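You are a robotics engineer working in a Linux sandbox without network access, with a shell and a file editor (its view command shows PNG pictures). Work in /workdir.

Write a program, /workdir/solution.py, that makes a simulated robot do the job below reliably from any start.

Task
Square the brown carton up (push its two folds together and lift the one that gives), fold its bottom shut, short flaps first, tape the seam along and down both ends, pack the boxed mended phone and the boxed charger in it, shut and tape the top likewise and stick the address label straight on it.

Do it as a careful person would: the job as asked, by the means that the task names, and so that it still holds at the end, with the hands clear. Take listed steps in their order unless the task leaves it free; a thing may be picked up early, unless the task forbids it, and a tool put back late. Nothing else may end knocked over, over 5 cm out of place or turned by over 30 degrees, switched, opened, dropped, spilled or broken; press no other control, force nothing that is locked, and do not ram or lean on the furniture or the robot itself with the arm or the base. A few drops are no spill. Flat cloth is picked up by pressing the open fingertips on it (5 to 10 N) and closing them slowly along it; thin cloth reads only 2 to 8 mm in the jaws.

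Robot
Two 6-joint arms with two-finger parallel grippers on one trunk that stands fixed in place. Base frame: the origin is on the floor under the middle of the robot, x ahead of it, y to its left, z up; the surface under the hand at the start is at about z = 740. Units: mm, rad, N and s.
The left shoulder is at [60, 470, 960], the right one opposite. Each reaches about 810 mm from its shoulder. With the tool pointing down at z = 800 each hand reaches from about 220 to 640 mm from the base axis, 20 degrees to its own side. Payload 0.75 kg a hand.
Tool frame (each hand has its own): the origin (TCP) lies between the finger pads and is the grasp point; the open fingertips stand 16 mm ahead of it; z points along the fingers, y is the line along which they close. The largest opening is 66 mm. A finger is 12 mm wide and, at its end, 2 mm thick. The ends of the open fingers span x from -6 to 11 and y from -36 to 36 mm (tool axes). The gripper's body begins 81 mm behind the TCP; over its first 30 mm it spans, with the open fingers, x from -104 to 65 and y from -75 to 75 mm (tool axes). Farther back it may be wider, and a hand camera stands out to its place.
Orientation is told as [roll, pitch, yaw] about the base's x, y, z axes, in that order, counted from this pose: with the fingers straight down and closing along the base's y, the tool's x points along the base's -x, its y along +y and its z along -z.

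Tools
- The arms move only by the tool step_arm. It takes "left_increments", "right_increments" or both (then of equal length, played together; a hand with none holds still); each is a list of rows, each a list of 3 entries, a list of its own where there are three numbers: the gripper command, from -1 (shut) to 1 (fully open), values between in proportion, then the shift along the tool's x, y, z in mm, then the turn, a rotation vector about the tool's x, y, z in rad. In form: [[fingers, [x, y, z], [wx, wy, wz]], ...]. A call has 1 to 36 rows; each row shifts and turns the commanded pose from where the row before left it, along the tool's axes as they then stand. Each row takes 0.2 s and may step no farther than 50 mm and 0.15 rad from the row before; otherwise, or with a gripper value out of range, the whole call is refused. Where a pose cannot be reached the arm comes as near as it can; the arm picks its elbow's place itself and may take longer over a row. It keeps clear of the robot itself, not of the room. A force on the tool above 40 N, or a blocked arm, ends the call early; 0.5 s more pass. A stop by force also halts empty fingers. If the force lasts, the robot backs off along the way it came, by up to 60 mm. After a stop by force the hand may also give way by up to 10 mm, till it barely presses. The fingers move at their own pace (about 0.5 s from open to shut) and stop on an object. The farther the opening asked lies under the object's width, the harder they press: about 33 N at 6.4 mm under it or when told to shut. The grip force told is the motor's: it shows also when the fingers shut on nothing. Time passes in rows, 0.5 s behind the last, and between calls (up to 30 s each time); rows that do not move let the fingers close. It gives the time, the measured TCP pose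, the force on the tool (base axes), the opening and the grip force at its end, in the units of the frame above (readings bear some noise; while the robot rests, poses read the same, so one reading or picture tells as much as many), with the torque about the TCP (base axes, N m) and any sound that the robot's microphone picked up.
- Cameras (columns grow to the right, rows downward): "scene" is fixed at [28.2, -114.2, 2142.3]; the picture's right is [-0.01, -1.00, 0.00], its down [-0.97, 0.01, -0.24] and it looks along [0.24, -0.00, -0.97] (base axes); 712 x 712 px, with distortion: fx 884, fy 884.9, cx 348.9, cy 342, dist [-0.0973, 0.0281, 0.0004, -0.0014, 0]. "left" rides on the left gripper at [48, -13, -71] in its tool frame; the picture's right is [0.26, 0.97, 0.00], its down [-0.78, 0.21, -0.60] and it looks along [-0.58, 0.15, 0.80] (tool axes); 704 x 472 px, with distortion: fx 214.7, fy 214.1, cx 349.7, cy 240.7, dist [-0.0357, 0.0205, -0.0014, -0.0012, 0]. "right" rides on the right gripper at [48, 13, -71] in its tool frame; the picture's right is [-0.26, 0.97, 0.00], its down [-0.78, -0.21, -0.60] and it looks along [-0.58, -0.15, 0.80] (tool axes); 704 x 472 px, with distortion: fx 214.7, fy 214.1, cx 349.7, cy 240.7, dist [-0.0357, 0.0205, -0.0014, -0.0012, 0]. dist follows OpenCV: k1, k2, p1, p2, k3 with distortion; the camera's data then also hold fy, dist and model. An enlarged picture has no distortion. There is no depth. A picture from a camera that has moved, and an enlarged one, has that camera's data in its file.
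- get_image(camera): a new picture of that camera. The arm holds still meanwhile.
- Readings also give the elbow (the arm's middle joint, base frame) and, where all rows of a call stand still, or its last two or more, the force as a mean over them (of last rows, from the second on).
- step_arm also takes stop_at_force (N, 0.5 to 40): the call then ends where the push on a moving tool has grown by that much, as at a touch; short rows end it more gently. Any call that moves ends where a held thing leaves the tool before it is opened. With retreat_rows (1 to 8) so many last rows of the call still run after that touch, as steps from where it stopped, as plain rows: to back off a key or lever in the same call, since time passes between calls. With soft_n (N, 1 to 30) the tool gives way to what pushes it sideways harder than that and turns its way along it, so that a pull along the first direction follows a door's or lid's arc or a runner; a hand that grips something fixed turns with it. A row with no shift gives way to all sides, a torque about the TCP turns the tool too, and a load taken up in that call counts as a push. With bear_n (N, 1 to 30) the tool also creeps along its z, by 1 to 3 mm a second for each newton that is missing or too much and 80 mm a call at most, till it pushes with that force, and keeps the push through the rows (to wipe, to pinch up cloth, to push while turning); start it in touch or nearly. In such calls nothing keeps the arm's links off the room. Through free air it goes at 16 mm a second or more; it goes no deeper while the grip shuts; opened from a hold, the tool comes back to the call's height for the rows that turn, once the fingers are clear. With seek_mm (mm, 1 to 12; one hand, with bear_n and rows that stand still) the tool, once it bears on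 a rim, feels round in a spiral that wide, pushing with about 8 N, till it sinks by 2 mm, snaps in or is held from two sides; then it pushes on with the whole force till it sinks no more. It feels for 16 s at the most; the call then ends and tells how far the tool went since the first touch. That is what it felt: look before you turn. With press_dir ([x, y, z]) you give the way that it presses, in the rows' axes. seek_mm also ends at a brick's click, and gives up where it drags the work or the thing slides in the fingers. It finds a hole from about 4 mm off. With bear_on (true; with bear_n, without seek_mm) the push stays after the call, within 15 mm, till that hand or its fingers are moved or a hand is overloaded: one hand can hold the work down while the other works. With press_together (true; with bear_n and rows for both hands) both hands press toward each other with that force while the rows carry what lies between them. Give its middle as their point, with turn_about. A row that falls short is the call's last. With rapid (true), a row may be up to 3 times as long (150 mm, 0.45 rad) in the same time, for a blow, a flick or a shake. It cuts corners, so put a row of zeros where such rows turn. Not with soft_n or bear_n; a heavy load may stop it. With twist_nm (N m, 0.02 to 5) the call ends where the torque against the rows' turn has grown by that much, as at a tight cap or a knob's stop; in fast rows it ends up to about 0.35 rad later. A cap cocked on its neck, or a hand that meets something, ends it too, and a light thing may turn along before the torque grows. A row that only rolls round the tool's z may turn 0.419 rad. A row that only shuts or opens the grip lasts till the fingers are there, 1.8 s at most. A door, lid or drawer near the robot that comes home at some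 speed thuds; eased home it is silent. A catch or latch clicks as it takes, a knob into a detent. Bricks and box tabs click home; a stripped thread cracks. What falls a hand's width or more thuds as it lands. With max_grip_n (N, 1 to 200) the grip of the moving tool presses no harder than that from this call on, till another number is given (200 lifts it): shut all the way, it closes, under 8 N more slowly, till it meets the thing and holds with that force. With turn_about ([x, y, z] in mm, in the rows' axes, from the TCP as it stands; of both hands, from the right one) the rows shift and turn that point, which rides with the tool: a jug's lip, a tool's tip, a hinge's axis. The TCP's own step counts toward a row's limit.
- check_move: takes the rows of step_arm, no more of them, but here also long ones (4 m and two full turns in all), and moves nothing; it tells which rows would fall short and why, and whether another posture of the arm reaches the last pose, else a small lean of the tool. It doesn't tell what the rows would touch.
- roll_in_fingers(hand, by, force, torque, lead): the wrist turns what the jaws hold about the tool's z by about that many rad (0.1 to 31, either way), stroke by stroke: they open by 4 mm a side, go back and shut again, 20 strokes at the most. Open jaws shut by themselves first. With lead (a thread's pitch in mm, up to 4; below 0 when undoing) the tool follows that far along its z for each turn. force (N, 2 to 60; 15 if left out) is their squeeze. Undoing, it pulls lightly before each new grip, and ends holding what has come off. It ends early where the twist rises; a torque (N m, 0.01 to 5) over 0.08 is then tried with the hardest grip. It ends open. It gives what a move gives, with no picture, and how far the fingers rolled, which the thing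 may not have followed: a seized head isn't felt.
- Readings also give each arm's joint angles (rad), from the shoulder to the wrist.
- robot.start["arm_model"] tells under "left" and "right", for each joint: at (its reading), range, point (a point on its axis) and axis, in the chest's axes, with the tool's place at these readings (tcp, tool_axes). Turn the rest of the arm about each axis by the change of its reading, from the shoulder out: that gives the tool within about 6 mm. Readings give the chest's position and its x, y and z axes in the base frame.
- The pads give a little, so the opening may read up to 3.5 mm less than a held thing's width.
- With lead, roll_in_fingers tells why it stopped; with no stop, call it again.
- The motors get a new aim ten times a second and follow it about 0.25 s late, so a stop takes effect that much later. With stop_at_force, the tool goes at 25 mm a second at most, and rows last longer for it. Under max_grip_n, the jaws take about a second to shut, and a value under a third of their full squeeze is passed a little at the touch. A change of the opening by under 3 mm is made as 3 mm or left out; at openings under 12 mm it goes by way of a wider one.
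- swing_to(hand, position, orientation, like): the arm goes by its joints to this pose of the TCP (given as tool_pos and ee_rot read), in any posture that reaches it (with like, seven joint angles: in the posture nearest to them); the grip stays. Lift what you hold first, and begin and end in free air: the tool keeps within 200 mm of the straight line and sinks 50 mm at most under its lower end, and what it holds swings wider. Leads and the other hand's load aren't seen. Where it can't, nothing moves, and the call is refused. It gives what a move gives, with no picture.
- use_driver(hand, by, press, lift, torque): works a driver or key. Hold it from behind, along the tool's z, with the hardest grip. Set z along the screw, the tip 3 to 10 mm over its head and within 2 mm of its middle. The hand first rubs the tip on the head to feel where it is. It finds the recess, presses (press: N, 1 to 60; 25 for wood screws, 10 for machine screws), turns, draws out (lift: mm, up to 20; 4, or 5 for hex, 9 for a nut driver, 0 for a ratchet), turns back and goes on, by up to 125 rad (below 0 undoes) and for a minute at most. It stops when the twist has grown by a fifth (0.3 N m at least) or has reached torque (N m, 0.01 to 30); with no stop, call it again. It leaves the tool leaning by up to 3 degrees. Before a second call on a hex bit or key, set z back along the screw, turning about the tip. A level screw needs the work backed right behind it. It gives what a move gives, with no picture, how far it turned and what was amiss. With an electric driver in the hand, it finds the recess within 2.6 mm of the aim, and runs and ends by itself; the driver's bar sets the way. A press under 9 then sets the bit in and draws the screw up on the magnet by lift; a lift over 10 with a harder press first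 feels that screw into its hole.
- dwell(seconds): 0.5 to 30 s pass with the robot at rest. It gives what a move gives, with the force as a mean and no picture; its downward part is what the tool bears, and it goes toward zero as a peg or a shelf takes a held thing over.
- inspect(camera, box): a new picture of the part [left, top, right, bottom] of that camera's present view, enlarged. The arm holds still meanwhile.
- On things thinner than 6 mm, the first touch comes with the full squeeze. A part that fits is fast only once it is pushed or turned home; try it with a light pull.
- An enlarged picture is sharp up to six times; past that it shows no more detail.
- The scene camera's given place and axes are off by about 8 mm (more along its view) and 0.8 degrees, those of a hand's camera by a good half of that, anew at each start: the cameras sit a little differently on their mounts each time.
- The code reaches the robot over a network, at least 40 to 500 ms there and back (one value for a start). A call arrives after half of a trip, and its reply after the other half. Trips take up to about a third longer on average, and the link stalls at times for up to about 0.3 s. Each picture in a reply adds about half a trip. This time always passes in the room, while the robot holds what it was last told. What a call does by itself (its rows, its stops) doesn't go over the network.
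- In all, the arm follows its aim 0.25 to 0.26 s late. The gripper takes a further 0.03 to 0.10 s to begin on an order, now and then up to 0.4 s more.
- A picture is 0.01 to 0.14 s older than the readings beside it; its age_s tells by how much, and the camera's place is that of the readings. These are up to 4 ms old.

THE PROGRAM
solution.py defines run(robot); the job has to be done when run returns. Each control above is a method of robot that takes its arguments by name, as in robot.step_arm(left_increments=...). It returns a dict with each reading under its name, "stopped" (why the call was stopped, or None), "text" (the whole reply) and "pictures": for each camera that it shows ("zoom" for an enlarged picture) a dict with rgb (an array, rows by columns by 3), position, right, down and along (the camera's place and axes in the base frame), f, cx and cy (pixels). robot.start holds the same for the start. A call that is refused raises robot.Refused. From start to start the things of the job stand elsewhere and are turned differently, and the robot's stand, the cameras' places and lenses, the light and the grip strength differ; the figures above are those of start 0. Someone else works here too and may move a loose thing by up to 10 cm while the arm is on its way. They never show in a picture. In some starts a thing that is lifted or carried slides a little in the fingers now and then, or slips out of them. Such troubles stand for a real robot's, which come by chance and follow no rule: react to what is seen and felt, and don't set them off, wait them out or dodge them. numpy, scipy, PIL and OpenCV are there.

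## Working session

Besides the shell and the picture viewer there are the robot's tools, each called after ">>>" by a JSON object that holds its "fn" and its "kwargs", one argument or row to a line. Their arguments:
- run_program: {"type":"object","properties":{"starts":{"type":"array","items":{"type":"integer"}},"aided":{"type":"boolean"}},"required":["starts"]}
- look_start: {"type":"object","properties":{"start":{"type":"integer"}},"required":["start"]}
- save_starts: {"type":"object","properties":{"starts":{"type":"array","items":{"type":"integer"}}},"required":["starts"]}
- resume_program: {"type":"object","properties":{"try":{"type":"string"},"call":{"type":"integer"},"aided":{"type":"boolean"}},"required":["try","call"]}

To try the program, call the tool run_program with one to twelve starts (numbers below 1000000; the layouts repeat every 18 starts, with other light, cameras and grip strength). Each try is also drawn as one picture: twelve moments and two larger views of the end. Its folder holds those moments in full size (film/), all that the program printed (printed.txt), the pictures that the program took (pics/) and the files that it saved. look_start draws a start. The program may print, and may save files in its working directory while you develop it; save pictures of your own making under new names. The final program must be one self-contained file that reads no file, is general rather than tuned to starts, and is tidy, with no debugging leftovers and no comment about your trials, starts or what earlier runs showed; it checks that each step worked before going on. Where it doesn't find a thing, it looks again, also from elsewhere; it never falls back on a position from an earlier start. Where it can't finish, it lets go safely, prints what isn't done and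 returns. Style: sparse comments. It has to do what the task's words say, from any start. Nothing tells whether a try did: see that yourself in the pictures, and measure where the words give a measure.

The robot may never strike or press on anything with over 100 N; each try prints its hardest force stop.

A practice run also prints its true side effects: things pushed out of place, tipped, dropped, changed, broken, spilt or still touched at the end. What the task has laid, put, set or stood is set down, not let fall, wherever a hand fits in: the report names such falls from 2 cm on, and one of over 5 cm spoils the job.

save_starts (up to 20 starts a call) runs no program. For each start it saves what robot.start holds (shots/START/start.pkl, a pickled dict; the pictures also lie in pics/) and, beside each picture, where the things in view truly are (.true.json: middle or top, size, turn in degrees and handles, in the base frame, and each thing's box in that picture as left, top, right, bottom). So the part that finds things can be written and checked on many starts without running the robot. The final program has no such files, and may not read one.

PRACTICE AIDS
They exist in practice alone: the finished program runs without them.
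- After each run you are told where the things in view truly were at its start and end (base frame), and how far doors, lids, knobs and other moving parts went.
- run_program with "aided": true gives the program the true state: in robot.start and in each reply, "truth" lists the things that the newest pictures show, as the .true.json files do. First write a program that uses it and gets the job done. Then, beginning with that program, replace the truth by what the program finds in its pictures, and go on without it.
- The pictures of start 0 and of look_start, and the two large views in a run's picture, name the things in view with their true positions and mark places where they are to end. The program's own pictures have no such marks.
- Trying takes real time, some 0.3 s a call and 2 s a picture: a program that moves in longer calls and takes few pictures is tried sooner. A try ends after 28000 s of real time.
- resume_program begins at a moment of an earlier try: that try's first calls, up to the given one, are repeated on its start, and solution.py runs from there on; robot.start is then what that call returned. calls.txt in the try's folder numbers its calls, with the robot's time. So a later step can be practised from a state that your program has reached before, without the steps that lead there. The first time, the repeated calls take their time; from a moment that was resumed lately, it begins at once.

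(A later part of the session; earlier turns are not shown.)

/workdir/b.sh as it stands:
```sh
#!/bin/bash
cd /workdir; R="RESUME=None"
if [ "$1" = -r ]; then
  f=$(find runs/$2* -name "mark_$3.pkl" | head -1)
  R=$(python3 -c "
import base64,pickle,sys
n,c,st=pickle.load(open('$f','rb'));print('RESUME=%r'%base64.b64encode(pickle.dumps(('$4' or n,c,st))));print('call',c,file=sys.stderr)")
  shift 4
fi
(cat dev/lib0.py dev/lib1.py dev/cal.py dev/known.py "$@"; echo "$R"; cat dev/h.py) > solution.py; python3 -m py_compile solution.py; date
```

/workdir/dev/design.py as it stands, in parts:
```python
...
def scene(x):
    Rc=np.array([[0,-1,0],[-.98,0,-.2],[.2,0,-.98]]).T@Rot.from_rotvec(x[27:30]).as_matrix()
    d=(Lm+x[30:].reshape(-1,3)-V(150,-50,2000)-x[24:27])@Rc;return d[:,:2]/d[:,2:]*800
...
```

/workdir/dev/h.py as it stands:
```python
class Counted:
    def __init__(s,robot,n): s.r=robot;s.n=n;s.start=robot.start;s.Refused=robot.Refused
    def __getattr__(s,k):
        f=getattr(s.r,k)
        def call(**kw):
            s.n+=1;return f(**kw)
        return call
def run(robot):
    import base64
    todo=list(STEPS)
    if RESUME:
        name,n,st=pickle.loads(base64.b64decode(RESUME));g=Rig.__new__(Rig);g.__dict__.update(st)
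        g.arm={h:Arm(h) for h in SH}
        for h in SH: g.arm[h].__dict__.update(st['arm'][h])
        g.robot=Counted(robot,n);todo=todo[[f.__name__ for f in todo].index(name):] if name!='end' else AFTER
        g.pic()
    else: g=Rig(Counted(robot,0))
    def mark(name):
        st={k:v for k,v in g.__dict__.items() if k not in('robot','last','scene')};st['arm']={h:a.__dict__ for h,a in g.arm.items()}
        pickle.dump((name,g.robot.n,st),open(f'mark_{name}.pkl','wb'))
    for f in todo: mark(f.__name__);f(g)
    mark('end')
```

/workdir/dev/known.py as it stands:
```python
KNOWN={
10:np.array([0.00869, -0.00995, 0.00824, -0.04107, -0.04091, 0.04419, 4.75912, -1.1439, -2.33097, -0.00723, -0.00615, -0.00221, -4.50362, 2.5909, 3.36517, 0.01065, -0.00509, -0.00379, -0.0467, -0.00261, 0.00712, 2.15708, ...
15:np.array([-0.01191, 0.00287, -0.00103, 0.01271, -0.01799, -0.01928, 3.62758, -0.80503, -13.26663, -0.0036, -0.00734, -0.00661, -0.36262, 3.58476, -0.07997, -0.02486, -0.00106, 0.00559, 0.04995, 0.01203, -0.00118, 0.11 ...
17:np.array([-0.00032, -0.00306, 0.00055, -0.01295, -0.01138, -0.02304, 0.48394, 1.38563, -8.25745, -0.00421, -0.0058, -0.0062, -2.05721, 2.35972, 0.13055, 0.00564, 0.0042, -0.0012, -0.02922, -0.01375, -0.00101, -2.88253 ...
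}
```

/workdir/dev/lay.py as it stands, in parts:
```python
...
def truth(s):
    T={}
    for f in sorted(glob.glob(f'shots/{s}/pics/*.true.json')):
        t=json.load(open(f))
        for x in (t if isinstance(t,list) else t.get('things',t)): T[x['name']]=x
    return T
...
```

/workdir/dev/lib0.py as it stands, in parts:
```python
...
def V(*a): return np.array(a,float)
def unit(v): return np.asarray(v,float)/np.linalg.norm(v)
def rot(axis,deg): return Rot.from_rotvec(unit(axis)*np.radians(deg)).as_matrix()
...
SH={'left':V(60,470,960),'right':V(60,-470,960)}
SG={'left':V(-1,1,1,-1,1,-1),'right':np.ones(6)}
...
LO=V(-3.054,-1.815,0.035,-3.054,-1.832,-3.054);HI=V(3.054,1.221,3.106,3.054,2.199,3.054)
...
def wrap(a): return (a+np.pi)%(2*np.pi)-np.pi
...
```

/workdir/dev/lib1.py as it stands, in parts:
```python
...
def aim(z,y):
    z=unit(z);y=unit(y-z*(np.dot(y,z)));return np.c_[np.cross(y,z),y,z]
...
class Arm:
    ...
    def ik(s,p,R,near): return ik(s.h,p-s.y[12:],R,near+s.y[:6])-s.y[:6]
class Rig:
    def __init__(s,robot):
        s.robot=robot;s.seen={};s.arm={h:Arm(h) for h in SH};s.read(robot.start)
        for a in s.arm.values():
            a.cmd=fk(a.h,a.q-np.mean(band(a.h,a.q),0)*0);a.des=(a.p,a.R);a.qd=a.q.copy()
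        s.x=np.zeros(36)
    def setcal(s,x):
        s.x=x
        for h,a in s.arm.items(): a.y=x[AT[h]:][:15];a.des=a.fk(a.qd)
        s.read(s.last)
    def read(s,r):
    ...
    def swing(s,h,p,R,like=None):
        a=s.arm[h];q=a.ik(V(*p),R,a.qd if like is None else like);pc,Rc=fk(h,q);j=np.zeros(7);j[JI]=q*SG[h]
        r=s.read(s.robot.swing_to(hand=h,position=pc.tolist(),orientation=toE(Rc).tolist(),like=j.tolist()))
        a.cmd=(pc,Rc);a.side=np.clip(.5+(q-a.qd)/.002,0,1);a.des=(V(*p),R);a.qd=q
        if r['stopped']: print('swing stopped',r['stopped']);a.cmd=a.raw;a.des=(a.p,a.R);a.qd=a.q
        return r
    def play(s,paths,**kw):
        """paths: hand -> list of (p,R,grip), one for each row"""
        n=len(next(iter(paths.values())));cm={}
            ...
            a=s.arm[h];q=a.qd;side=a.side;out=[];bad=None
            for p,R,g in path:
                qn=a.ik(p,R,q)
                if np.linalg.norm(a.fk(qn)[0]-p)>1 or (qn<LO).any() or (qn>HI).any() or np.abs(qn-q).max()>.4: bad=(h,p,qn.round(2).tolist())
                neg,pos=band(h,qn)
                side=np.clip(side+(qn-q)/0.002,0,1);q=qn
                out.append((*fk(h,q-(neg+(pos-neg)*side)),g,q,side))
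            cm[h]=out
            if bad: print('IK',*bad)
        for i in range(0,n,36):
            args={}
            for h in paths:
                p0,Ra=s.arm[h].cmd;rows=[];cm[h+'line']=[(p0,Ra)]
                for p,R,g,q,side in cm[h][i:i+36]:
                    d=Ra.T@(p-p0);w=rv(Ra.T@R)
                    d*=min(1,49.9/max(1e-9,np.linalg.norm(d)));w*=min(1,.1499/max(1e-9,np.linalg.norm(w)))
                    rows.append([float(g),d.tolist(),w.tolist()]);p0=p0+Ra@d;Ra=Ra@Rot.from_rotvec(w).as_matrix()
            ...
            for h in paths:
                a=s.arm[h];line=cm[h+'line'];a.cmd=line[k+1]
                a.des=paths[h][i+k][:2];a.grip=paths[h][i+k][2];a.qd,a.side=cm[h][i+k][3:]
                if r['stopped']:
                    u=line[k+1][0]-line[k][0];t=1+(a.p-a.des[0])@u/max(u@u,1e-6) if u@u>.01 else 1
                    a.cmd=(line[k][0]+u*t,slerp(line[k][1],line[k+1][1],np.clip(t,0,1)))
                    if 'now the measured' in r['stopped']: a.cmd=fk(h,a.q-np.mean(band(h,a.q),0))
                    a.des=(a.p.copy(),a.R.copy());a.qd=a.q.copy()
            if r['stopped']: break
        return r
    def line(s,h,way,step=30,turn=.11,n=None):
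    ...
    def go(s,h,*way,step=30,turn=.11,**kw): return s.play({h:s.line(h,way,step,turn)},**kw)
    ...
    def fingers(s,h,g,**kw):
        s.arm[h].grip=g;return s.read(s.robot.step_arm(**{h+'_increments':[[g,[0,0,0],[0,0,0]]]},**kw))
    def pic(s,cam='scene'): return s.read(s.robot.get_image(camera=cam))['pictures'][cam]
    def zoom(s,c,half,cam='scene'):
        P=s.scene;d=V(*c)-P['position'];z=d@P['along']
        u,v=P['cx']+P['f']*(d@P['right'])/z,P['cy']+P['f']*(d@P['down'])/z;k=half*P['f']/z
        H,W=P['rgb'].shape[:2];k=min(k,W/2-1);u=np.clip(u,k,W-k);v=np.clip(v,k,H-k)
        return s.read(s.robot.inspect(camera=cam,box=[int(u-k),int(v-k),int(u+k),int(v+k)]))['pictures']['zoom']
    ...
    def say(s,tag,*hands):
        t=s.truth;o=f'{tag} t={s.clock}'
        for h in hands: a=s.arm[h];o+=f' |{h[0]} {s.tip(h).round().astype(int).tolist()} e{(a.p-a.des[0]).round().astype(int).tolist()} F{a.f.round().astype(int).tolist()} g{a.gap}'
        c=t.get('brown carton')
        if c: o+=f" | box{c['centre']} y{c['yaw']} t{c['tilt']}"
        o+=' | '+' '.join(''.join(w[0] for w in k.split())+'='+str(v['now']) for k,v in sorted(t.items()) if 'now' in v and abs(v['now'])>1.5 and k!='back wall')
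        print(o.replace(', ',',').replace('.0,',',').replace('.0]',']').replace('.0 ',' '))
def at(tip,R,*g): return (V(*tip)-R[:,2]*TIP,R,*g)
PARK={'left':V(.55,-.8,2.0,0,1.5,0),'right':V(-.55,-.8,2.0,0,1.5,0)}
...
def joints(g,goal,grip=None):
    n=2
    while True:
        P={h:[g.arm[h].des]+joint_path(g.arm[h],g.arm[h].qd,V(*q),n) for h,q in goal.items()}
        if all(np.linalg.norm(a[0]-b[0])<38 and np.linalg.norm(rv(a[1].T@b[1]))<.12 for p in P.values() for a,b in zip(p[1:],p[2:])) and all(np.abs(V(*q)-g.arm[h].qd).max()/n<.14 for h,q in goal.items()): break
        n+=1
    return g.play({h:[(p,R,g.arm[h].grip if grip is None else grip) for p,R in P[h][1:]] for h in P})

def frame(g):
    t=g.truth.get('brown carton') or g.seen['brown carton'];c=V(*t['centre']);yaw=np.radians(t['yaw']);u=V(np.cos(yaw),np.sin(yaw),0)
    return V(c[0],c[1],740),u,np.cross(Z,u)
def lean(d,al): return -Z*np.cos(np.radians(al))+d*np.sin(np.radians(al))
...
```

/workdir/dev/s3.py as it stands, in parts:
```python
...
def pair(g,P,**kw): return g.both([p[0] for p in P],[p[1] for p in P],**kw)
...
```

>>> {"fn": "resume_program", "kwargs": {
  "try": "024_start17",
  "call": 46,
  "aided": true
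}}

```text
start 17: the program ran to its end; ended at 193 s after 33 calls; force stops 0; side effects: none; picture: runs/026_start17/film.png
truly, at the start (base frame, mm): brown carton middle [435.0, -138.0, 742.0], turned -92.0 degrees; boxed mended phone middle [252.0, 91.0, 765.0], turned -98.0 degrees; brown carton inside top [390.0, -136.0, 818.0], turned -92.0 degrees; boxed charger middle [347.0, 77.0, 755.0], turned 167.0 degrees; address label middle [523.0, 110.0, 815.0], turned -62.0 degrees; brown carton back wall middle [430.0, -288.0, 751.0], turned to 178.0 degrees (shut 90.0, open 0.0); brown carton back bottom flap middle [341.0, -285.0, 751.0], turned to 0.0 degrees (shut 90.0, open 0.0); brown carton back top flap middle [518.0, -291.0, 751.0], turned to 0.0 degrees (shut 90.0, open 0.0); brown carton front bottom flap middle [346.0, -135.0, 742.0], turned to 0.0 degrees (shut 90.0, open 0.0); brown carton left wall middle [436.0, -103.0, 748.0], turned to 2.0 degrees (shut 90.0, open 0.0); brown carton left bottom flap middle [351.0, -100.0, 748.0], turned to 0.0 degrees (shut 90.0, open 0.0); brown carton front top flap middle [523.0, -141.0, 742.0], turned to 0.0 degrees (shut 90.0, open 0.0); brown carton left top flap middle [521.0, -106.0, 748.0], turned to 0.0 degrees (shut 90.0, open 0.0); label feeder middle [546.0, 122.0, 777.0], turned -62.0 degrees; red tape gun middle [394.0, -521.0, 769.0], turned 10.0 degrees; leaflet middle [716.0, -282.0, 873.0], turned -97.0 degrees
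truly, at the end (base frame, mm): brown carton middle [380.0, -120.0, 742.0], turned -96.0 degrees; boxed mended phone middle [273.0, 216.0, 765.0], turned 0.0 degrees; boxed charger middle [401.0, 220.0, 755.0], turned 180.0 degrees; address label middle [524.0, 110.0, 815.0], turned -62.0 degrees; brown carton left wall middle [392.0, -9.0, 819.0], turned to 89.7 degrees (shut 90.0, open 0.0); brown carton right wall middle [368.0, -232.0, 819.0], turned to 89.7 degrees (shut 90.0, open 0.0); brown carton left bottom flap middle [308.0, 0.0, 819.0], turned to 0.0 degrees (shut 90.0, open 0.0); brown carton right bottom flap middle [284.0, -223.0, 818.0], turned to 0.0 degrees (shut 90.0, open 0.0); brown carton left top flap middle [477.0, -19.0, 819.0], turned to 1.3 degrees (shut 90.0, open 0.0); brown carton right top flap middle [453.0, -241.0, 818.0], turned to 0.0 degrees (shut 90.0, open 0.0); brown carton back wall middle [380.0, -121.0, 895.0], turned to 90.3 degrees (shut 90.0, open 0.0); brown carton back bottom flap middle [292.0, -111.0, 895.0], turned to 0.0 degrees (shut 90.0, open 0.0); brown carton back top flap middle [469.0, -131.0, 896.0], turned to -0.2 degrees (shut 90.0, open 0.0); label feeder middle [546.0, 122.0, 777.0], turned -62.0 degrees; brown carton front bottom flap middle [292.0, -111.0, 742.0], turned to 0.6 degrees (shut 90.0, open 0.0); red tape gun middle [394.0, -521.0, 769.0], turned 10.0 degrees
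truly, parts that move: brown carton back wall turns from 90 (shut) to 0 (open) degrees: 178 at the start, 87.6 to 178 on the way, 90.3 at the end; brown carton back bottom flap turns from 90 (shut) to 0 (open) degrees: 0 at the start, 0 to 0 on the way, 0 at the end; brown carton back top flap turns from 90 (shut) to 0 (open) degrees: 0 at the start, -0.2 to 0 on the way, -0.2 at the end; brown carton front bottom flap turns from 90 (shut) to 0 (open) degrees: 0 at the start, 0 to 0.6 on the way, 0.6 at the end; brown carton left wall turns from 90 (shut) to 0 (open) degrees: 2 at the start, 2 to 92.4 on the way, 89.7 at the end; brown carton left bottom flap turns from 90 (shut) to 0 (open) degrees: 0 at the start, 0 to 0 on the way, 0 at the end; brown carton front top flap turns from 90 (shut) to 0 (open) degrees: 0 at the start, 0 to 0 on the way, 0 at the end; brown carton left top flap turns from 90 (shut) to 0 (open) degrees: 0 at the start, 0 to 1.3 on the way, 1.3 at the end
left [-0.62, 0.53, 1.86, 1.15, -1.19, -0.64]
right [-0.09, 0.3, 2.31, -1.57, -1.57, 0.53]
t0 t=138.3 |l [384,-13,868] e[7,8,-2] F[-6,20,5] g65.9 |r [370,-241,869] e[4,-7,-1] F[-3,-16,3] g66 | box[376,-127,742] y-94 t0 | lw=89.8 rw=89.8
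  up t=140 |l [383,-12,876] e[6,9,-8] F[4,11,-5] g65.9 |r [368,-240,884] e[2,-7,-1] F[4,-15,-5] g65.9 | box[375,-127,753] y-94 t2 | lw=88.5 rw=88.5
t15 t=147.9 |l [385,-10,869] e[5,6,-1] F[-6,17,4] g66 |r [367,-239,869] e[2,-7,-1] F[-4,-13,3] g66 | box[377,-125,742] y-94 t0 | lw=89.8 rw=89.8
  up t=149.5 |l [385,-9,877] e[5,7,-8] F[6,4,-5] g65.9 |r [366,-237,883] e[1,-5,-2] F[4,-10,-6] g66 | box[377,-127,753] y-95 t2 | lw=89.6 rw=89.6
t30 t=157.6 |l [386,-9,866] e[3,6,-4] F[-5,11,2] g65.8 |r [367,-238,867] e[2,-5,-3] F[-5,-8,2] g66 | box[374,-124,742] y-95 t0 | lw=89.8 rw=89.8
  up t=159.2 |l [387,-9,880] e[4,6,-4] F[0,10,-3] g65.8 |r [366,-237,882] e[1,-4,-3] F[-2,-9,-4] g66 | box[375,-123,742] y-95 t0 | lw=90.1 rw=90.1
shut0 t=167.4 |l [391,-10,870] e[6,7,0] F[-4,16,6] g0 |r [369,-236,870] e[3,-7,0] F[-4,-12,5] g0 | box[380,-123,742] y-95 t0 | lw=89.9 rw=89.9
  up t=169.1 |l [390,-9,878] e[6,8,-6] F[5,6,-6] g0 |r [367,-235,883] e[1,-6,-2] F[2,-10,-5] g0 | box[379,-122,752] y-95 t1 | lw=88.8 rw=88.8
shut30 t=177.3 |l [391,-6,867] e[3,6,-3] F[-6,12,2] g0 |r [369,-235,868] e[3,-5,-2] F[-4,-9,0] g0 | box[377,-121,742] y-96 t0 | lw=89.9 rw=89.9
  up t=178.9 |l [390,-6,881] e[2,6,-3] F[0,8,-3] g0 |r [367,-234,883] e[1,-4,-2] F[-2,-7,-4] g0 | box[377,-121,742] y-96 t0 | lw=90.1 rw=90.1
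shutx30 t=187.7 |l [394,-7,869] e[6,8,-1] F[-3,13,5] g0 |r [370,-234,873] e[4,-7,3] F[-5,-10,0] g0 | box[382,-121,742] y-96 t0 | lw=89.8 rw=89.8
  up t=189.5 |l [395,-7,879] e[6,8,-6] F[4,3,-6] g0 |r [370,-234,883] e[4,-7,-2] F[1,-6,-8] g0 | box[382,-120,752] y-97 t0 | lw=89.8 rw=89.8
```

```bash
cd /workdir
cat > dev/s4.py <<'E'
def chuck(M,u,d,e,gap,tau=10,grip=.3):
    out=[]
    for s in (-1,1):
        z=-s*u*np.cos(np.radians(tau))-e*np.sin(np.radians(tau));R=aim(z,d)
        if R[:,0]@e>0: R=aim(z,-d)
        out.append(at(M+s*u*(113.6+gap+6*np.sin(np.radians(tau))),R,grip))
    return out
def stand(g):
    g.pic();c,u,v=frame(g);th=np.radians(g.truth['left wall']['now']);M=c+u*75*np.cos(th)+Z*78.6
    d=unit(v+Z);e=unit(Z-v);k=Z*25-v*15
    for h,p in zip(SH,chuck(M+k+Z*100,u,d,e,35)):
        q=g.arm[h].ik(p[0],p[1],V(0,0,1,SG[h][0]*1.2,1.5,0));print(h,q.round(2).tolist());g.swing(h,p[0],p[1],like=q)
    pair(g,[chuck(M+k,u,d,e,35),chuck(M+k,u,d,e,10)],step=20);g.say('pre','left','right')
    pair(g,[chuck(M+k,u,d,e,-6)],step=5);g.say('held','left','right')
    def P(a,h,gap=-6):
        Q=rot(u,-a);return chuck(V(M[0],M[1],740+h)+Q@k,u,Q@d,Q@e,gap)
    pair(g,[P(0,100),P(15,135),P(30,155),P(45,165)],step=15);g.pic();g.say('45','left','right')
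    pair(g,[P(60,165),P(75,160),P(90,140)],step=15);g.pic();g.say('90','left','right')
    pair(g,[P(90,126)],step=5);g.say('down','left','right')
    pair(g,[P(90,126,10),P(90,126,40)],step=8);g.pic();g.say('free','left','right')
    pair(g,[P(90,250,80)]);g.pic();g.say('up','left','right');g.zoom(M,200)
    for k,t in g.truth.items():
        if 'wall' in k or 'carton' in k: print(k,t['centre'],t.get('axis'))
def stood(g):
    g.pic();t=g.truth;n=[k for k in t if k.endswith('wall')][0]
    c=V(*t['brown carton']['centre']);th=np.radians(t['left wall']['now']);p=V(*t['left wall']['centre']);yaw=t['brown carton']['yaw']
    u=rot(Z,yaw)@X;v=np.cross(Z,u);return c+v*76.8*np.sin(th)+u*75*np.cos(th),u,v
def shorts(g):
    M,u,v=stood(g);print(M,u)
    def P(a,r=55,off=0):
        out=[];t=np.radians(a)
        for s in (-1,1):
            o=u*s;H=M+o*110+Z*50.5;R=aim(lean(-o,20),v)
            if R[:,0]@o>0: R=aim(lean(-o,20),-v)
            out.append(at(H+(Z*np.cos(t)-o*np.sin(t))*r+(o*np.cos(t)+Z*np.sin(t))*(3.6+off+6*max(0,np.cos(t))),R,-1))
        return out
    for h,p in zip(SH,P(0,110,25)): g.swing(h,p[0],p[1],like=V(0,0,1,0,1.5,0))
    pair(g,[P(0,55,25)])
    for m in (45,90,120,150):
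        pair(g,[P(a) for a in range(0,m+1,10)],step=12);g.say(f'to{m}','left','right')
        pair(g,[P(a) for a in range(m,-1,-15)]+[P(0,55,10)],step=20);g.pic();g.say('   off')
STEPS=[stand,shorts]
E
./b.sh -r 024 stand stand dev/s1.py dev/s3.py dev/s4.py
```

```text
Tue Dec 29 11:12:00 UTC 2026call 46
```

>>> {"fn": "resume_program", "kwargs": {
  "try": "024_start17",
  "call": 46,
  "aided": true
}}

```text
start 17: the program ran to its end; ended at 174 s after 32 calls; force stops 8, the hardest at 53 N; side effects: ship carton right top is still touched; ship carton left top is still touched; picture: runs/027_start17/film.png
truly, at the start (base frame, mm): brown carton middle [435.0, -138.0, 742.0], turned -92.0 degrees; boxed mended phone middle [252.0, 91.0, 765.0], turned -98.0 degrees; brown carton inside top [390.0, -136.0, 818.0], turned -92.0 degrees; boxed charger middle [347.0, 77.0, 755.0], turned 167.0 degrees; address label middle [523.0, 110.0, 815.0], turned -62.0 degrees; brown carton back wall middle [430.0, -288.0, 751.0], turned to 178.0 degrees (shut 90.0, open 0.0); brown carton back bottom flap middle [341.0, -285.0, 751.0], turned to 0.0 degrees (shut 90.0, open 0.0); brown carton back top flap middle [518.0, -291.0, 751.0], turned to 0.0 degrees (shut 90.0, open 0.0); brown carton front bottom flap middle [346.0, -135.0, 742.0], turned to 0.0 degrees (shut 90.0, open 0.0); brown carton left wall middle [436.0, -103.0, 748.0], turned to 2.0 degrees (shut 90.0, open 0.0); brown carton left bottom flap middle [351.0, -100.0, 748.0], turned to 0.0 degrees (shut 90.0, open 0.0); brown carton front top flap middle [523.0, -141.0, 742.0], turned to 0.0 degrees (shut 90.0, open 0.0); brown carton left top flap middle [521.0, -106.0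, 748.0], turned to 0.0 degrees (shut 90.0, open 0.0); label feeder middle [546.0, 122.0, 777.0], turned -62.0 degrees; red tape gun middle [394.0, -521.0, 769.0], turned 10.0 degrees; leaflet middle [716.0, -282.0, 873.0], turned -97.0 degrees
truly, at the end (base frame, mm): brown carton middle [305.0, -106.0, 742.0], turned -92.0 degrees; boxed mended phone middle [273.0, 216.0, 765.0], turned 0.0 degrees; boxed charger middle [401.0, 220.0, 755.0], turned 180.0 degrees; address label middle [524.0, 110.0, 815.0], turned -62.0 degrees; brown carton right top flap middle [386.0, -224.0, 818.0], turned to 4.6 degrees (shut 90.0, open 0.0); brown carton left top flap middle [394.0, -8.0, 818.0], turned to 6.2 degrees (shut 90.0, open 0.0); brown carton right wall middle [301.0, -224.0, 818.0], turned to 85.5 degrees (shut 90.0, open 0.0); brown carton back top flap middle [394.0, -121.0, 894.0], turned to 1.6 degrees (shut 90.0, open 0.0); brown carton left wall middle [310.0, 0.0, 819.0], turned to 85.5 degrees (shut 90.0, open 0.0); brown carton front top flap middle [394.0, -110.0, 742.0], turned to 1.2 degrees (shut 90.0, open 0.0); brown carton back wall middle [305.0, -118.0, 895.0], turned to 94.5 degrees (shut 90.0, open 0.0); label feeder middle [546.0, 122.0, 777.0], turned -62.0 degrees; brown carton right bottom flap middle [216.0, -220.0, 819.0], turned to 1.3 degrees (shut 90.0, open 0.0); brown carton left bottom flap middle [225.0, 2.0, 819.0], turned to 1.4 degrees (shut 90.0, open 0.0); brown carton back bottom flap middle [216.0, -114.0, 895.0], turned to 0.3 degrees (shut 90.0, open 0.0); brown carton front bottom flap middle [216.0, -103.0, 743.0], turned to 1.2 degrees (shut 90.0, open 0.0)
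truly, parts that move: brown carton back wall turns from 90 (shut) to 0 (open) degrees: 178 at the start, 87.1 to 178 on the way, 94.5 at the end; brown carton back bottom flap turns from 90 (shut) to 0 (open) degrees: 0 at the start, 0 to 0.3 on the way, 0.3 at the end; brown carton back top flap turns from 90 (shut) to 0 (open) degrees: 0 at the start, -0.2 to 2.2 on the way, 1.6 at the end; brown carton front bottom flap turns from 90 (shut) to 0 (open) degrees: 0 at the start, 0 to 1.2 on the way, 1.2 at the end; brown carton left wall turns from 90 (shut) to 0 (open) degrees: 2 at the start, 2 to 92.9 on the way, 85.5 at the end; brown carton left bottom flap turns from 90 (shut) to 0 (open) degrees: 0 at the start, -0.1 to 1.4 on the way, 1.4 at the end; brown carton front top flap turns from 90 (shut) to 0 (open) degrees: 0 at the start, 0 to 2.2 on the way, 1.2 at the end; brown carton left top flap turns from 90 (shut) to 0 (open) degrees: 0 at the start, 0 to 9.3 on the way, 6.2 at the end
9.0] [-1.0, 0.05, 0.0]
right wall [324.0, -232.0, 819.0] [-1.0, 0.05, 0.0]
back wall [330.0, -120.0, 895.0] [-1.0, 0.05, 0.0]
[ 406.7 -125.   742. ] [-0.1 -1.   0. ]
STOP stopped in row 7 (left hand): the force on the tool passed its limit at 40 N (the readings are from after the stop); the commanded pose is now the measured one
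to45 t=156.6 |l [437,-14,840] e[0,0,0] F[6,-6,2] g0 |r [415,-233,840] e[0,0,0] F[2,0,0] g0 | box[303,-114,742] y-94 t0 | ltf=7.7 lw=88.5 rtf=9.1 rw=88.5
STOP stopped in row 5 (left hand): the force on the tool passed its limit at 40 N (the readings are from after the stop); the commanded pose is now the measured one
   off t=158.2 | box[305,-111,742] y-94 t0 | btf=1.6 ltf=6.9 lw=87.9 rtf=7.9 rw=87.9
STOP stopped in row 9 (left hand): the force on the tool passed its limit at 40 N (the readings are from after the stop); the commanded pose is now the measured one
to90 t=161.4 |l [447,-10,829] e[0,0,0] F[9,-6,2] g0 |r [415,-233,835] e[0,0,0] F[4,1,0] g0 | box[306,-106,743] y-94 t2 | btf=2.1 ftf=1.6 ltf=5.8 lw=86.1 rtf=7.6 rw=86.1
STOP stopped in row 4 (right hand): the force on the tool passed its limit at 50 N (the readings are from after the stop); the commanded pose is now the measured one
   off t=162.9 | box[313,-96,743] y-96 t2 | btf=1.6 ftf=1.9 ltf=5.5 lw=84 rtf=5 rw=84.0
STOP stopped in row 11 (left hand): the force on the tool passed its limit at 40 N (the readings are from after the stop); the commanded pose is now the measured one
to120 t=166.5 |l [442,-11,830] e[0,0,0] F[9,-7,2] g0 |r [410,-233,835] e[0,0,0] F[2,0,0] g0 | box[306,-104,743] y-94 t2 | btf=2 ftf=1.6 ltf=7.6 lw=85.4 rtf=7.7 rw=85.4
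STOP stopped in row 4 (right hand): the force on the tool passed its limit at 53 N (the readings are from after the stop); the commanded pose is now the measured one
   off t=167.9 | box[313,-99,744] y-97 t2 | btf=1.9 ftf=2.1 ltf=5.8 lw=85.8 rtf=5.8 rw=85.8
STOP stopped in row 11 (left hand): the force on the tool passed its limit at 40 N (the readings are from after the stop); the commanded pose is now the measured one
to150 t=171.4 |l [436,-11,838] e[0,0,0] F[8,-6,2] g0 |r [410,-233,840] e[0,0,0] F[2,0,-1] g0 | box[303,-108,743] y-91 t2 | btf=1.6 ftf=1.7 ltf=9.3 lw=85.8 rtf=6.7 rw=85.8
STOP stopped in row 4 (right hand): the force on the tool passed its limit at 51 N (the readings are from after the stop); the commanded pose is now the measured one
   off t=173 | box[305,-106,742] y-92 t0 | btf=1.6 ltf=6.2 lw=85.5 rtf=4.6 rw=85.5
```

```bash
cd /workdir && head -c 1700 runs/027_start17/printed.txt
```

```text
left [-0.67, 0.45, 2.01, -2.11, 1.04, -2.89]
right [-0.07, 0.22, 2.46, 1.65, 1.42, 2.81]
pre t=133.6 |l [363,2,841] e[0,1,-2] F[-3,4,3] g42.7 |r [349,-248,843] e[0,0,0] F[-3,-1,4] g43 | box[362,-128,742] y-96 t0 | lw=87.2 rw=87.2
held t=135.3 |l [366,-9,842] e[4,6,-1] F[-6,16,5] g42.6 |r [354,-237,843] e[4,-6,-1] F[-4,-13,6] g43 | box[365,-130,742] y-96 t0 | lw=92.9 rw=92.9
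IK left [384.7  -0.  936.1] [-0.69, 0.59, 1.73, -1.89, 1.01, -3.9]
IK right [ 371.7 -248.5  936.1] [0.07, 0.32, 2.27, 1.61, 1.37, 3.7]
45 t=137.3 |l [373,-8,890] e[-13,8,-44] F[-1,8,-4] g42.8 |r [359,-236,901] e[-15,-3,-32] F[-1,-7,-4] g43 | box[346,-130,797] y-97 t15 | lw=92 rw=92.0
IK left [404.6  -1.  897. ] [-0.63, 0.79, 1.54, -1.79, 1.17, -4.7]
IK right [ 391.6 -249.5  897. ] [0.05, 0.55, 2.09, 1.53, 1.48, 4.44]
90 t=138.9 |l [374,-8,891] e[-32,9,-4] F[1,6,-6] g42.8 |r [365,-236,904] e[-29,-2,9] F[-4,-7,1] g43 | box[344,-129,799] y-96 t18 | lw=90.3 rw=90.3
IK left [404.6  -1.  883. ] [-0.63, 0.83, 1.53, -1.8, 1.18, -4.67]
IK right [ 391.6 -249.5  883. ] [0.05, 0.59, 2.08, 1.53, 1.48, 4.4]
down t=141 |l [385,-9,901] e[-20,8,20] F[-3,10,1] g42.8 |r [381,-238,902] e[-13,-4,21] F[-4,-8,2] g43 | box[359,-125,803] y-95 t18 | lw=89.8 rw=89.8
IK left [407.   44.9 883. ] [-0.54, 0.77, 1.65, -1.76, 1.25, -4.62]
IK right [ 389.2 -295.4  883. ] [-0.08, 0.59, 2.09, 1.41, 1.54, 4.39]
free t=143.3 |l [372,31,896] e[-36,2,15] F[5,-5,-4] g42.7 |r [365,-280,896] e[-26,0,15] F[3,1,-3] g43 | box[330,-121,742] y-93 t0 | lw=90 rw=90.0
IK left [ 409.1   84.8 1007. ] [-0.46, 0.46, 1.73, -1.62, 1.28, -4.88]
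IK right [ 387.1 -335.4 1007. ] [-0.19, 0.25, 2.07, 1.33, 1.69, 4.73]
up t=145.7 |l [256,77,919] e[-154,8,-86] F[4,-
```

```bash
cd /workdir && python3 - <<'E'
s=open('dev/lib1.py').read()
s=s.replace("""class Rig:
""","""    def margin(s,way,q):
        m=9
        for i,w in enumerate(way):
            q=s.ik(w[0],w[1],q)
            m=min(m,(q-LO).min(),(HI-q).min(),q[2]-.36,abs(q[4])+.1)
        return m
    def posture(s,way):
        \"\"\"Joint angles at the way's first pose from which all of it stays within the joints' ranges.\"\"\"
        q=s.ik(way[0][0],way[0][1],s.qd);other=q*V(1,1,1,1,-1,1)+V(0,0,0,np.pi,0,np.pi)
        both=[np.r_[p[:3],wrap(p[3:])] for p in (q,other)]
        return max(both,key=lambda p:min(s.margin(way,p),.25)-.01*np.abs(p-s.qd).sum())
class Failed(Exception): pass
class Rig:
    def enter(s,h,way):
        a=s.arm[h];q=a.posture(way);m=a.margin(way,q)
        if m<.2: print('margin',h,round(m,2),q.round(2).tolist())
        if m<0: raise Failed(f'the {h} arm cannot reach')
        s.swing(h,way[0][0],way[0][1],like=q)
""")
s=s.replace("if bad: print('IK',*bad)","if bad: raise Failed(f'IK {bad}')")
s=s.replace("""            if r['stopped']: break
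        return r""","""            if r['stopped']:
                if 'passed its limit' in r['stopped'] or 'blocked' in r['stopped']: raise Failed(r['stopped'])
                break
        return r""")
open('dev/lib1.py','w').write(s)
s=open('dev/h.py').read()
s=s.replace("    for f in todo: mark(f.__name__);f(g)\n","    try:\n        for f in todo: mark(f.__name__);f(g)\n    except Failed as e: print('FAILED',e)\n")
open('dev/h.py','w').write(s)
s=open('dev/s4.py').read()
a=s.index("    for h,p in zip(SH,chuck(M+k+Z*100");b=s.index("    pair(g,[chuck(M+k,u,d,e,35),")
P="""    def P(a,h,gap=-6):
        Q=rot(u,-a);return chuck(V(M[0],M[1],740+h)+Q@k,u,Q@d,Q@e,gap)
"""
s=s.replace(P,'')
s=s[:a]+P+"    for i,h in enumerate(SH): g.enter(h,[P(*w)[i] for w in ((0,180,35),(0,78),(45,165),(90,126),(90,250,80))])\n"+s[b:]
s=s.replace("    for h,p in zip(SH,P(0,110,25)): g.swing(h,p[0],p[1],like=V(0,0,1,0,1.5,0))","    if M[2]<840: raise Failed('not up')\n    for i,h in enumerate(SH): g.enter(h,[P(0,130,25)[i],P(90)[i]])")
open('dev/s4.py','w').write(s)
E
./b.sh -r 024 stand stand dev/s1.py dev/s3.py dev/s4.py
```

```text
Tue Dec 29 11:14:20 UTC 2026call 46
```

>>> {"fn": "resume_program", "kwargs": {
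  "try": "024_start17",
  "call": 46,
  "aided": true
}}

```text
start 17: the program ran to its end; ended at 186 s after 32 calls; force stops 0; side effects: none; picture: runs/028_start17/film.png
truly, at the start (base frame, mm): brown carton middle [435.0, -138.0, 742.0], turned -92.0 degrees; boxed mended phone middle [252.0, 91.0, 765.0], turned -98.0 degrees; brown carton inside top [390.0, -136.0, 818.0], turned -92.0 degrees; boxed charger middle [347.0, 77.0, 755.0], turned 167.0 degrees; address label middle [523.0, 110.0, 815.0], turned -62.0 degrees; brown carton back wall middle [430.0, -288.0, 751.0], turned to 178.0 degrees (shut 90.0, open 0.0); brown carton back bottom flap middle [341.0, -285.0, 751.0], turned to 0.0 degrees (shut 90.0, open 0.0); brown carton back top flap middle [518.0, -291.0, 751.0], turned to 0.0 degrees (shut 90.0, open 0.0); brown carton front bottom flap middle [346.0, -135.0, 742.0], turned to 0.0 degrees (shut 90.0, open 0.0); brown carton left wall middle [436.0, -103.0, 748.0], turned to 2.0 degrees (shut 90.0, open 0.0); brown carton left bottom flap middle [351.0, -100.0, 748.0], turned to 0.0 degrees (shut 90.0, open 0.0); brown carton front top flap middle [523.0, -141.0, 742.0], turned to 0.0 degrees (shut 90.0, open 0.0); brown carton left top flap middle [521.0, -106.0, 748.0], turned to 0.0 degrees (shut 90.0, open 0.0); label feeder middle [546.0, 122.0, 777.0], turned -62.0 degrees; red tape gun middle [394.0, -521.0, 769.0], turned 10.0 degrees; leaflet middle [716.0, -282.0, 873.0], turned -97.0 degrees
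truly, at the end (base frame, mm): brown carton middle [296.0, -109.0, 866.0], turned -98.0 degrees; boxed mended phone middle [273.0, 216.0, 765.0], turned 0.0 degrees; brown carton inside top [372.0, -120.0, 911.0], turned -98.0 degrees; boxed charger middle [401.0, 220.0, 755.0], turned 180.0 degrees; address label middle [524.0, 110.0, 815.0], turned -62.0 degrees; brown carton right bottom flap middle [361.0, -202.0, 936.0], turned to 53.4 degrees (shut 90.0, open 0.0); brown carton left bottom flap middle [382.0, -46.0, 925.0], turned to 71.9 degrees (shut 90.0, open 0.0); brown carton left wall middle [387.0, -11.0, 866.0], turned to 88.7 degrees (shut 90.0, open 0.0); brown carton right wall middle [357.0, -232.0, 866.0], turned to 88.7 degrees (shut 90.0, open 0.0); brown carton back bottom flap middle [449.0, -134.0, 955.0], turned to -1.5 degrees (shut 90.0, open 0.0); brown carton front bottom flap middle [295.0, -109.0, 955.0], turned to -1.5 degrees (shut 90.0, open 0.0); brown carton back wall middle [448.0, -133.0, 866.0], turned to 91.3 degrees (shut 90.0, open 0.0); brown carton left top flap middle [387.0, -11.0, 782.0], turned to 1.3 degrees (shut 90.0, open 0.0); brown carton right top flap middle [356.0, -232.0, 782.0], turned to -0.0 degrees (shut 90.0, open 0.0); brown carton back top flap middle [448.0, -133.0, 778.0], turned to 0.1 degrees (shut 90.0, open 0.0); brown carton front top flap middle [297.0, -109.0, 778.0], turned to 1.4 degrees (shut 90.0, open 0.0)
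truly, parts that move: brown carton back wall turns from 90 (shut) to 0 (open) degrees: 178 at the start, 87.6 to 178 on the way, 91.3 at the end; brown carton back bottom flap turns from 90 (shut) to 0 (open) degrees: 0 at the start, -1.5 to 0 on the way, -1.5 at the end; brown carton back top flap turns from 90 (shut) to 0 (open) degrees: 0 at the start, -0.5 to 4.6 on the way, 0.1 at the end; brown carton front bottom flap turns from 90 (shut) to 0 (open) degrees: 0 at the start, -3 to 0.4 on the way, -1.5 at the end; brown carton left wall turns from 90 (shut) to 0 (open) degrees: 2 at the start, 2 to 92.4 on the way, 88.7 at the end; brown carton left bottom flap turns from 90 (shut) to 0 (open) degrees: 0 at the start, 0 to 136.5 on the way, 71.9 at the end; brown carton front top flap turns from 90 (shut) to 0 (open) degrees: 0 at the start, -0.2 to 2 on the way, 1.4 at the end; brown carton left top flap turns from 90 (shut) to 0 (open) degrees: 0 at the start, 0 to 1.3 on the way, 1.3 at the end
margin right 0.17 [-0.07, 0.22, 2.46, -1.5, -1.42, -0.33]
pre t=135.1 |l [362,2,842] e[-1,1,-1] F[-3,4,3] g42.7 |r [349,-247,843] e[0,0,0] F[-3,0,3] g43 | box[371,-127,742] y-93 t0 | lw=92.4 rw=92.4
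held t=136.9 |l [367,-9,843] e[5,5,0] F[-5,16,5] g42.6 |r [354,-237,843] e[3,-6,-1] F[-4,-12,5] g43 | box[375,-125,742] y-93 t0 | lw=90 rw=90.0
45 t=139.9 |l [390,-10,929] e[6,5,-4] F[-6,12,2] g42.7 |r [375,-238,934] e[2,-5,1] F[-2,-8,-1] g43 | box[322,-125,850] y-94 t45 | lw=91.9 rw=91.9
90 t=143.1 |l [407,-12,893] e[5,5,-2] F[-5,10,1] g42.7 |r [392,-239,896] e[2,-6,1] F[-4,-6,2] g43 | box[300,-122,881] y-94 t90 | lw=91.8 rw=91.8
down t=145.1 |l [408,-12,880] e[6,5,-2] F[-6,10,2] g42.7 |r [393,-239,881] e[3,-6,0] F[-4,-7,3] g43 | box[301,-122,867] y-94 t90 | lw=91.7 rw=91.7
free t=147.4 |l [404,29,880] e[0,0,-1] F[5,-4,-5] g42.7 |r [386,-281,881] e[-2,-1,0] F[3,0,-4] g43 | box[300,-121,866] y-94 t90 | lw=91.5 rw=91.5
up t=149.8 |l [407,69,1004] e[0,0,-1] F[3,-3,-3] g42.7 |r [386,-319,1005] e[0,1,0] F[0,1,-4] g43 | box[300,-121,866] y-94 t90 | lw=91.5 rw=91.5
brown carton [300.0, -121.0, 866.0] None
left wall [385.0, -13.0, 866.0] [0.0, 0.0, 1.0]
right wall [369.0, -236.0, 866.0] [0.0, 0.0, 1.0]
back wall [453.0, -128.0, 866.0] [0.0, 0.0, 1.0]
[ 376.7 -124.4  866. ] [-0.1 -1.   0. ]
to45 t=162.8 |l [387,-39,965] e[5,5,1] F[-6,13,-2] g0 |r [374,-210,964] e[3,-5,0] F[-4,-6,0] g0 | box[299,-121,866] y-94 t90 | lbf=33.7 lw=91.5 rbf=34.2 rw=91.5
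   off t=164.7 | box[298,-121,866] y-94 t90 | lbf=14.4 lw=91.5 rbf=14.7 rw=91.5
to90 t=168 |l [384,-69,924] e[3,1,4] F[3,-3,7] g0 |r [374,-181,923] e[1,-1,3] F[2,-1,6] g0 | box[298,-120,866] y-95 t90 | ftf=1.7 lbf=81.3 lw=91.5 rbf=82.2 rw=91.5
   off t=170.7 | box[297,-120,866] y-95 t90 | ftf=2 lbf=40.8 lw=91.6 rbf=41.3 rw=91.6
to120 t=174.8 |l [384,-67,910] e[2,-3,17] F[7,-10,4] g0 |r [381,-178,912] e[8,7,20] F[2,2,26] g0 | box[302,-114,867] y-95 t90 | btf=2.9 lbf=96.4 lw=89.3 rbf=93.6 rw=89.3
   off t=177.7 | box[297,-115,866] y-96 t90 | lbf=49.2 lw=90.6 rbf=48.7 rw=90.6
to150 t=182.3 |l [382,-52,881] e[-1,-6,11] F[9,-15,4] g0 |r [384,-185,910] e[11,18,39] F[5,14,37] g0 | box[301,-114,868] y-95 t90 | btf=4.6 fbf=-3 lbf=136.5 lw=87.4 rbf=97.4 rw=87.4
   off t=185.5 | box[296,-109,866] y-98 t90 | lbf=71.9 lw=88.7 rbf=53.4 rw=88.7
```

```bash
cd /workdir
cat > dev/e11.py <<'E'
def run(robot):
    g=Rig(robot);g.setcal(KNOWN[17]);joints(g,{'left':PARK['left']});g.pic();out=[]
    p=V(420,-120,1100);z=unit(V(.3,1,0));n=unit(g.scene['position']-p);z=unit(z-n*(z@n))
    for y,grip in ((np.cross(n,z),1),(np.cross(n,z),-1),(n,-1)):
        R=aim(z,y)
        if g.arm['right'].margin([(p,R)],g.arm['right'].posture([(p,R)]))<.1: R=aim(z,-y)
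        g.enter('right',[(p,R)]);g.go('right',(p,R,grip));g.fingers('right',grip);g.pic();g.zoom(p-z*90,150);a=g.arm['right'];out.append((a.p,a.R))
    pickle.dump(out,open('poses.pkl','wb'))
E
cat dev/lib0.py dev/lib1.py dev/cal.py dev/known.py dev/e11.py > solution.py; cat dev/cal.py
```

```text
from scipy.optimize import least_squares
class Cam:
    def __init__(s,P):
        s.rgb=P['rgb'];s.c=V(*P['position'])
        u,_,vt=np.linalg.svd(np.c_[P['right'],P['down'],P['along']]);s.R=u@vt
        s.K=np.array([[P['f'],0,P['cx']],[0,P.get('fy',P['f']),P['cy']],[0,0,1.]]);s.dist=V(*P.get('dist',[0]*5))
    def project(s,pts):
        d=(np.asarray(pts,float)-s.c)@s.R;z=np.maximum(d[...,2],1e-3)
        x,y=np.clip(d[...,0]/z,-3,3),np.clip(d[...,1]/z,-3,3);k1,k2,p1,p2,k3=s.dist;r=x*x+y*y;k=1+r*(k1+r*(k2+r*k3))
        return np.stack([s.K[0,0]*(x*k+2*p1*x*y+p2*(r+2*x*x))+s.K[0,2],s.K[1,1]*(y*k+p1*(r+2*y*y)+2*p2*x*y)+s.K[1,2]],-1)
    def sheet(s,o,a,b,size):
        i,j=np.meshgrid(np.arange(size[0]),np.arange(size[1]))
        uv=(s.project(o+i[...,None]*a+j[...,None]*b)+PIX).astype(np.float32);H,W=s.rgb.shape[:2]
        ok=(uv[...,0]>0)&(uv[...,1]>0)&(uv[...,0]<W-1)&(uv[...,1]<H-1)
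        return cv2.remap(s.rgb,uv[...,0],uv[...,1],cv2.INTER_CUBIC,borderMode=cv2.BORDER_REPLICATE),ok
PIX=-0.5
AT={'left':0,'right':15,'scene':30}
SHEETS=[(V(780,650,785),V(0,-1.1,0),V(-1.1,0,0),(1300,600)),(V(790,150,1060),V(0,-1.1,0),V(-.45,0,-1),(720,340))]
def features(cam):
    sift=cv2.SIFT_create(1200,contrastThreshold=.02);out=[]
    for o,a,b,size in SHEETS:
        im,ok=cam.sheet(o,a,b,size);im=cv2.cvtColor(im,cv2.COLOR_RGB2GRAY)
        ok=cv2.erode(ok.astype(np.uint8),np.ones((9,9)))
        kp={(round(k.pt[0]),round(k.pt[1])):k for k in sift.detect(im,ok) if k.size<14}
        kp=[cv2.KeyPoint(*k.pt,k.size,0,k.response,k.octave) for k in kp.values()]
        if len(kp)<5: out.append(None);continue
        kp,des=sift.compute(im,kp);xy=np.array([k.pt for k in kp])-.25
        d=(o+xy[:,:1]*a+xy[:,1:]*b-cam.c)@cam.R;des=np.sqrt(des/des.sum(1,keepdims=True))
        out.append((d/np.linalg.norm(d,axis=1,keepdims=True),des))
    return out
def meet(c1,d1,c2,d2):
    n=np.cross(d1,d2);nn=np.maximum((n*n).sum(-1),1e-9);b=c2-c1
    t1=(np.cross(b,d2)*n).sum(-1)/nn;t2=(np.cross(b,d1)*n).sum(-1)/nn
    return (b*n).sum(-1)/np.sqrt(nn),t1,t2,np.sqrt(nn)
def calibrate(views):
    cams=[v[0] for v in views];F=[features(c) for c in cams];M=[]
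    for i in range(len(views)):
        for j in range(i):
            if views[i][1]==views[j][1]=='scene': continue
            for A,B in zip(F[i],F[j]):
                if A is None or B is None: continue
                S=A[1]@B[1].T;b=S.argmax(1);top=np.sqrt(np.maximum(2-2*np.sort(S,1)[:,-2:],0));a=np.arange(len(b))
                ok=(top[:,1]<.8*top[:,0])&(S.argmax(0)[b]==a)&(top[:,1]<.5)
                gap,t1,t2,sn=meet(cams[i].c,A[0]@cams[i].R.T,cams[j].c,B[0][b]@cams[j].R.T)
                z=cams[i].c[2]+t1*(A[0]@cams[i].R.T)[:,2]
                ok&=(abs(gap)<70)&(t1>90)&(t2>90)&(z>600)&(z<1150)&(sn>.15)
                k=np.flatnonzero(ok)
                if len(k)>=4: M+=[(i,j,*A[0][m],*B[0][b[m]]) for m in k[np.argsort(top[k,1])][:60]]
    M=np.array(M);I,J=M[:,0].astype(int),M[:,1].astype(int);f=V(*[min(c.K[0,0],2000) for c in cams])
    def poses(x):
        out=[]
        for cam,h,q in views:
            y=x[AT[h]:]
            out.append(corrected(cam,h,q,y))
        return np.array([o[0] for o in out]),np.array([o[1] for o in out])
    def gaps(x):
        C,R=poses(x)
        gap,t1,t2,_=meet(C[I],np.einsum('nij,nj->ni',R[I],M[:,2:5]),C[J],np.einsum('nij,nj->ni',R[J],M[:,5:8]))
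        return gap,np.sqrt((t1/f[I])**2+(t2/f[J])**2+1)
    prior=np.r_[np.tile([.02,.01,.01,.05,.03,.03]+[3,3,7]+[.006]*3+[4,4,1.5],2),[8]*3,[.012]*3];x=np.zeros(36)
    for scale in (12,6,3,1.5,1,.6,.4,.4,.4):
        gap,sig=gaps(x);w=1/(1+(gap/sig/scale)**2)/sig/max(scale,1)
        Jm=np.array([(gaps(x+np.eye(36)[k]*prior*.01)[0]-gap)*w/.01 for k in range(36)]).T
        H=Jm.T@Jm+np.eye(36)
        x=x-prior*np.linalg.solve(H,Jm.T@(gap*w)+x/prior)
    gap,sig=gaps(x);good=abs(gap/sig)<1
    return x,dict(n=len(M),good=good.sum(),rms=np.median(abs(gap/sig)),per=[int((good&((I==i)|(J==i))).sum()) for i in range(len(views))],cov=np.linalg.inv(H)*np.outer(prior,prior))
def corrected(cam,h,q,y):
    if h=='scene': return cam.c+y[:3],cam.R@Rot.from_rotvec(y[3:6]).as_matrix()
    p0,Ra=fk(h,q);p,R=fk(h,q+y[:6])
    return p+y[12:15]+R@(Ra.T@(cam.c-p0)+y[6:9]),R@Ra.T@cam.R@Rot.from_rotvec(y[9:12]).as_matrix()
```

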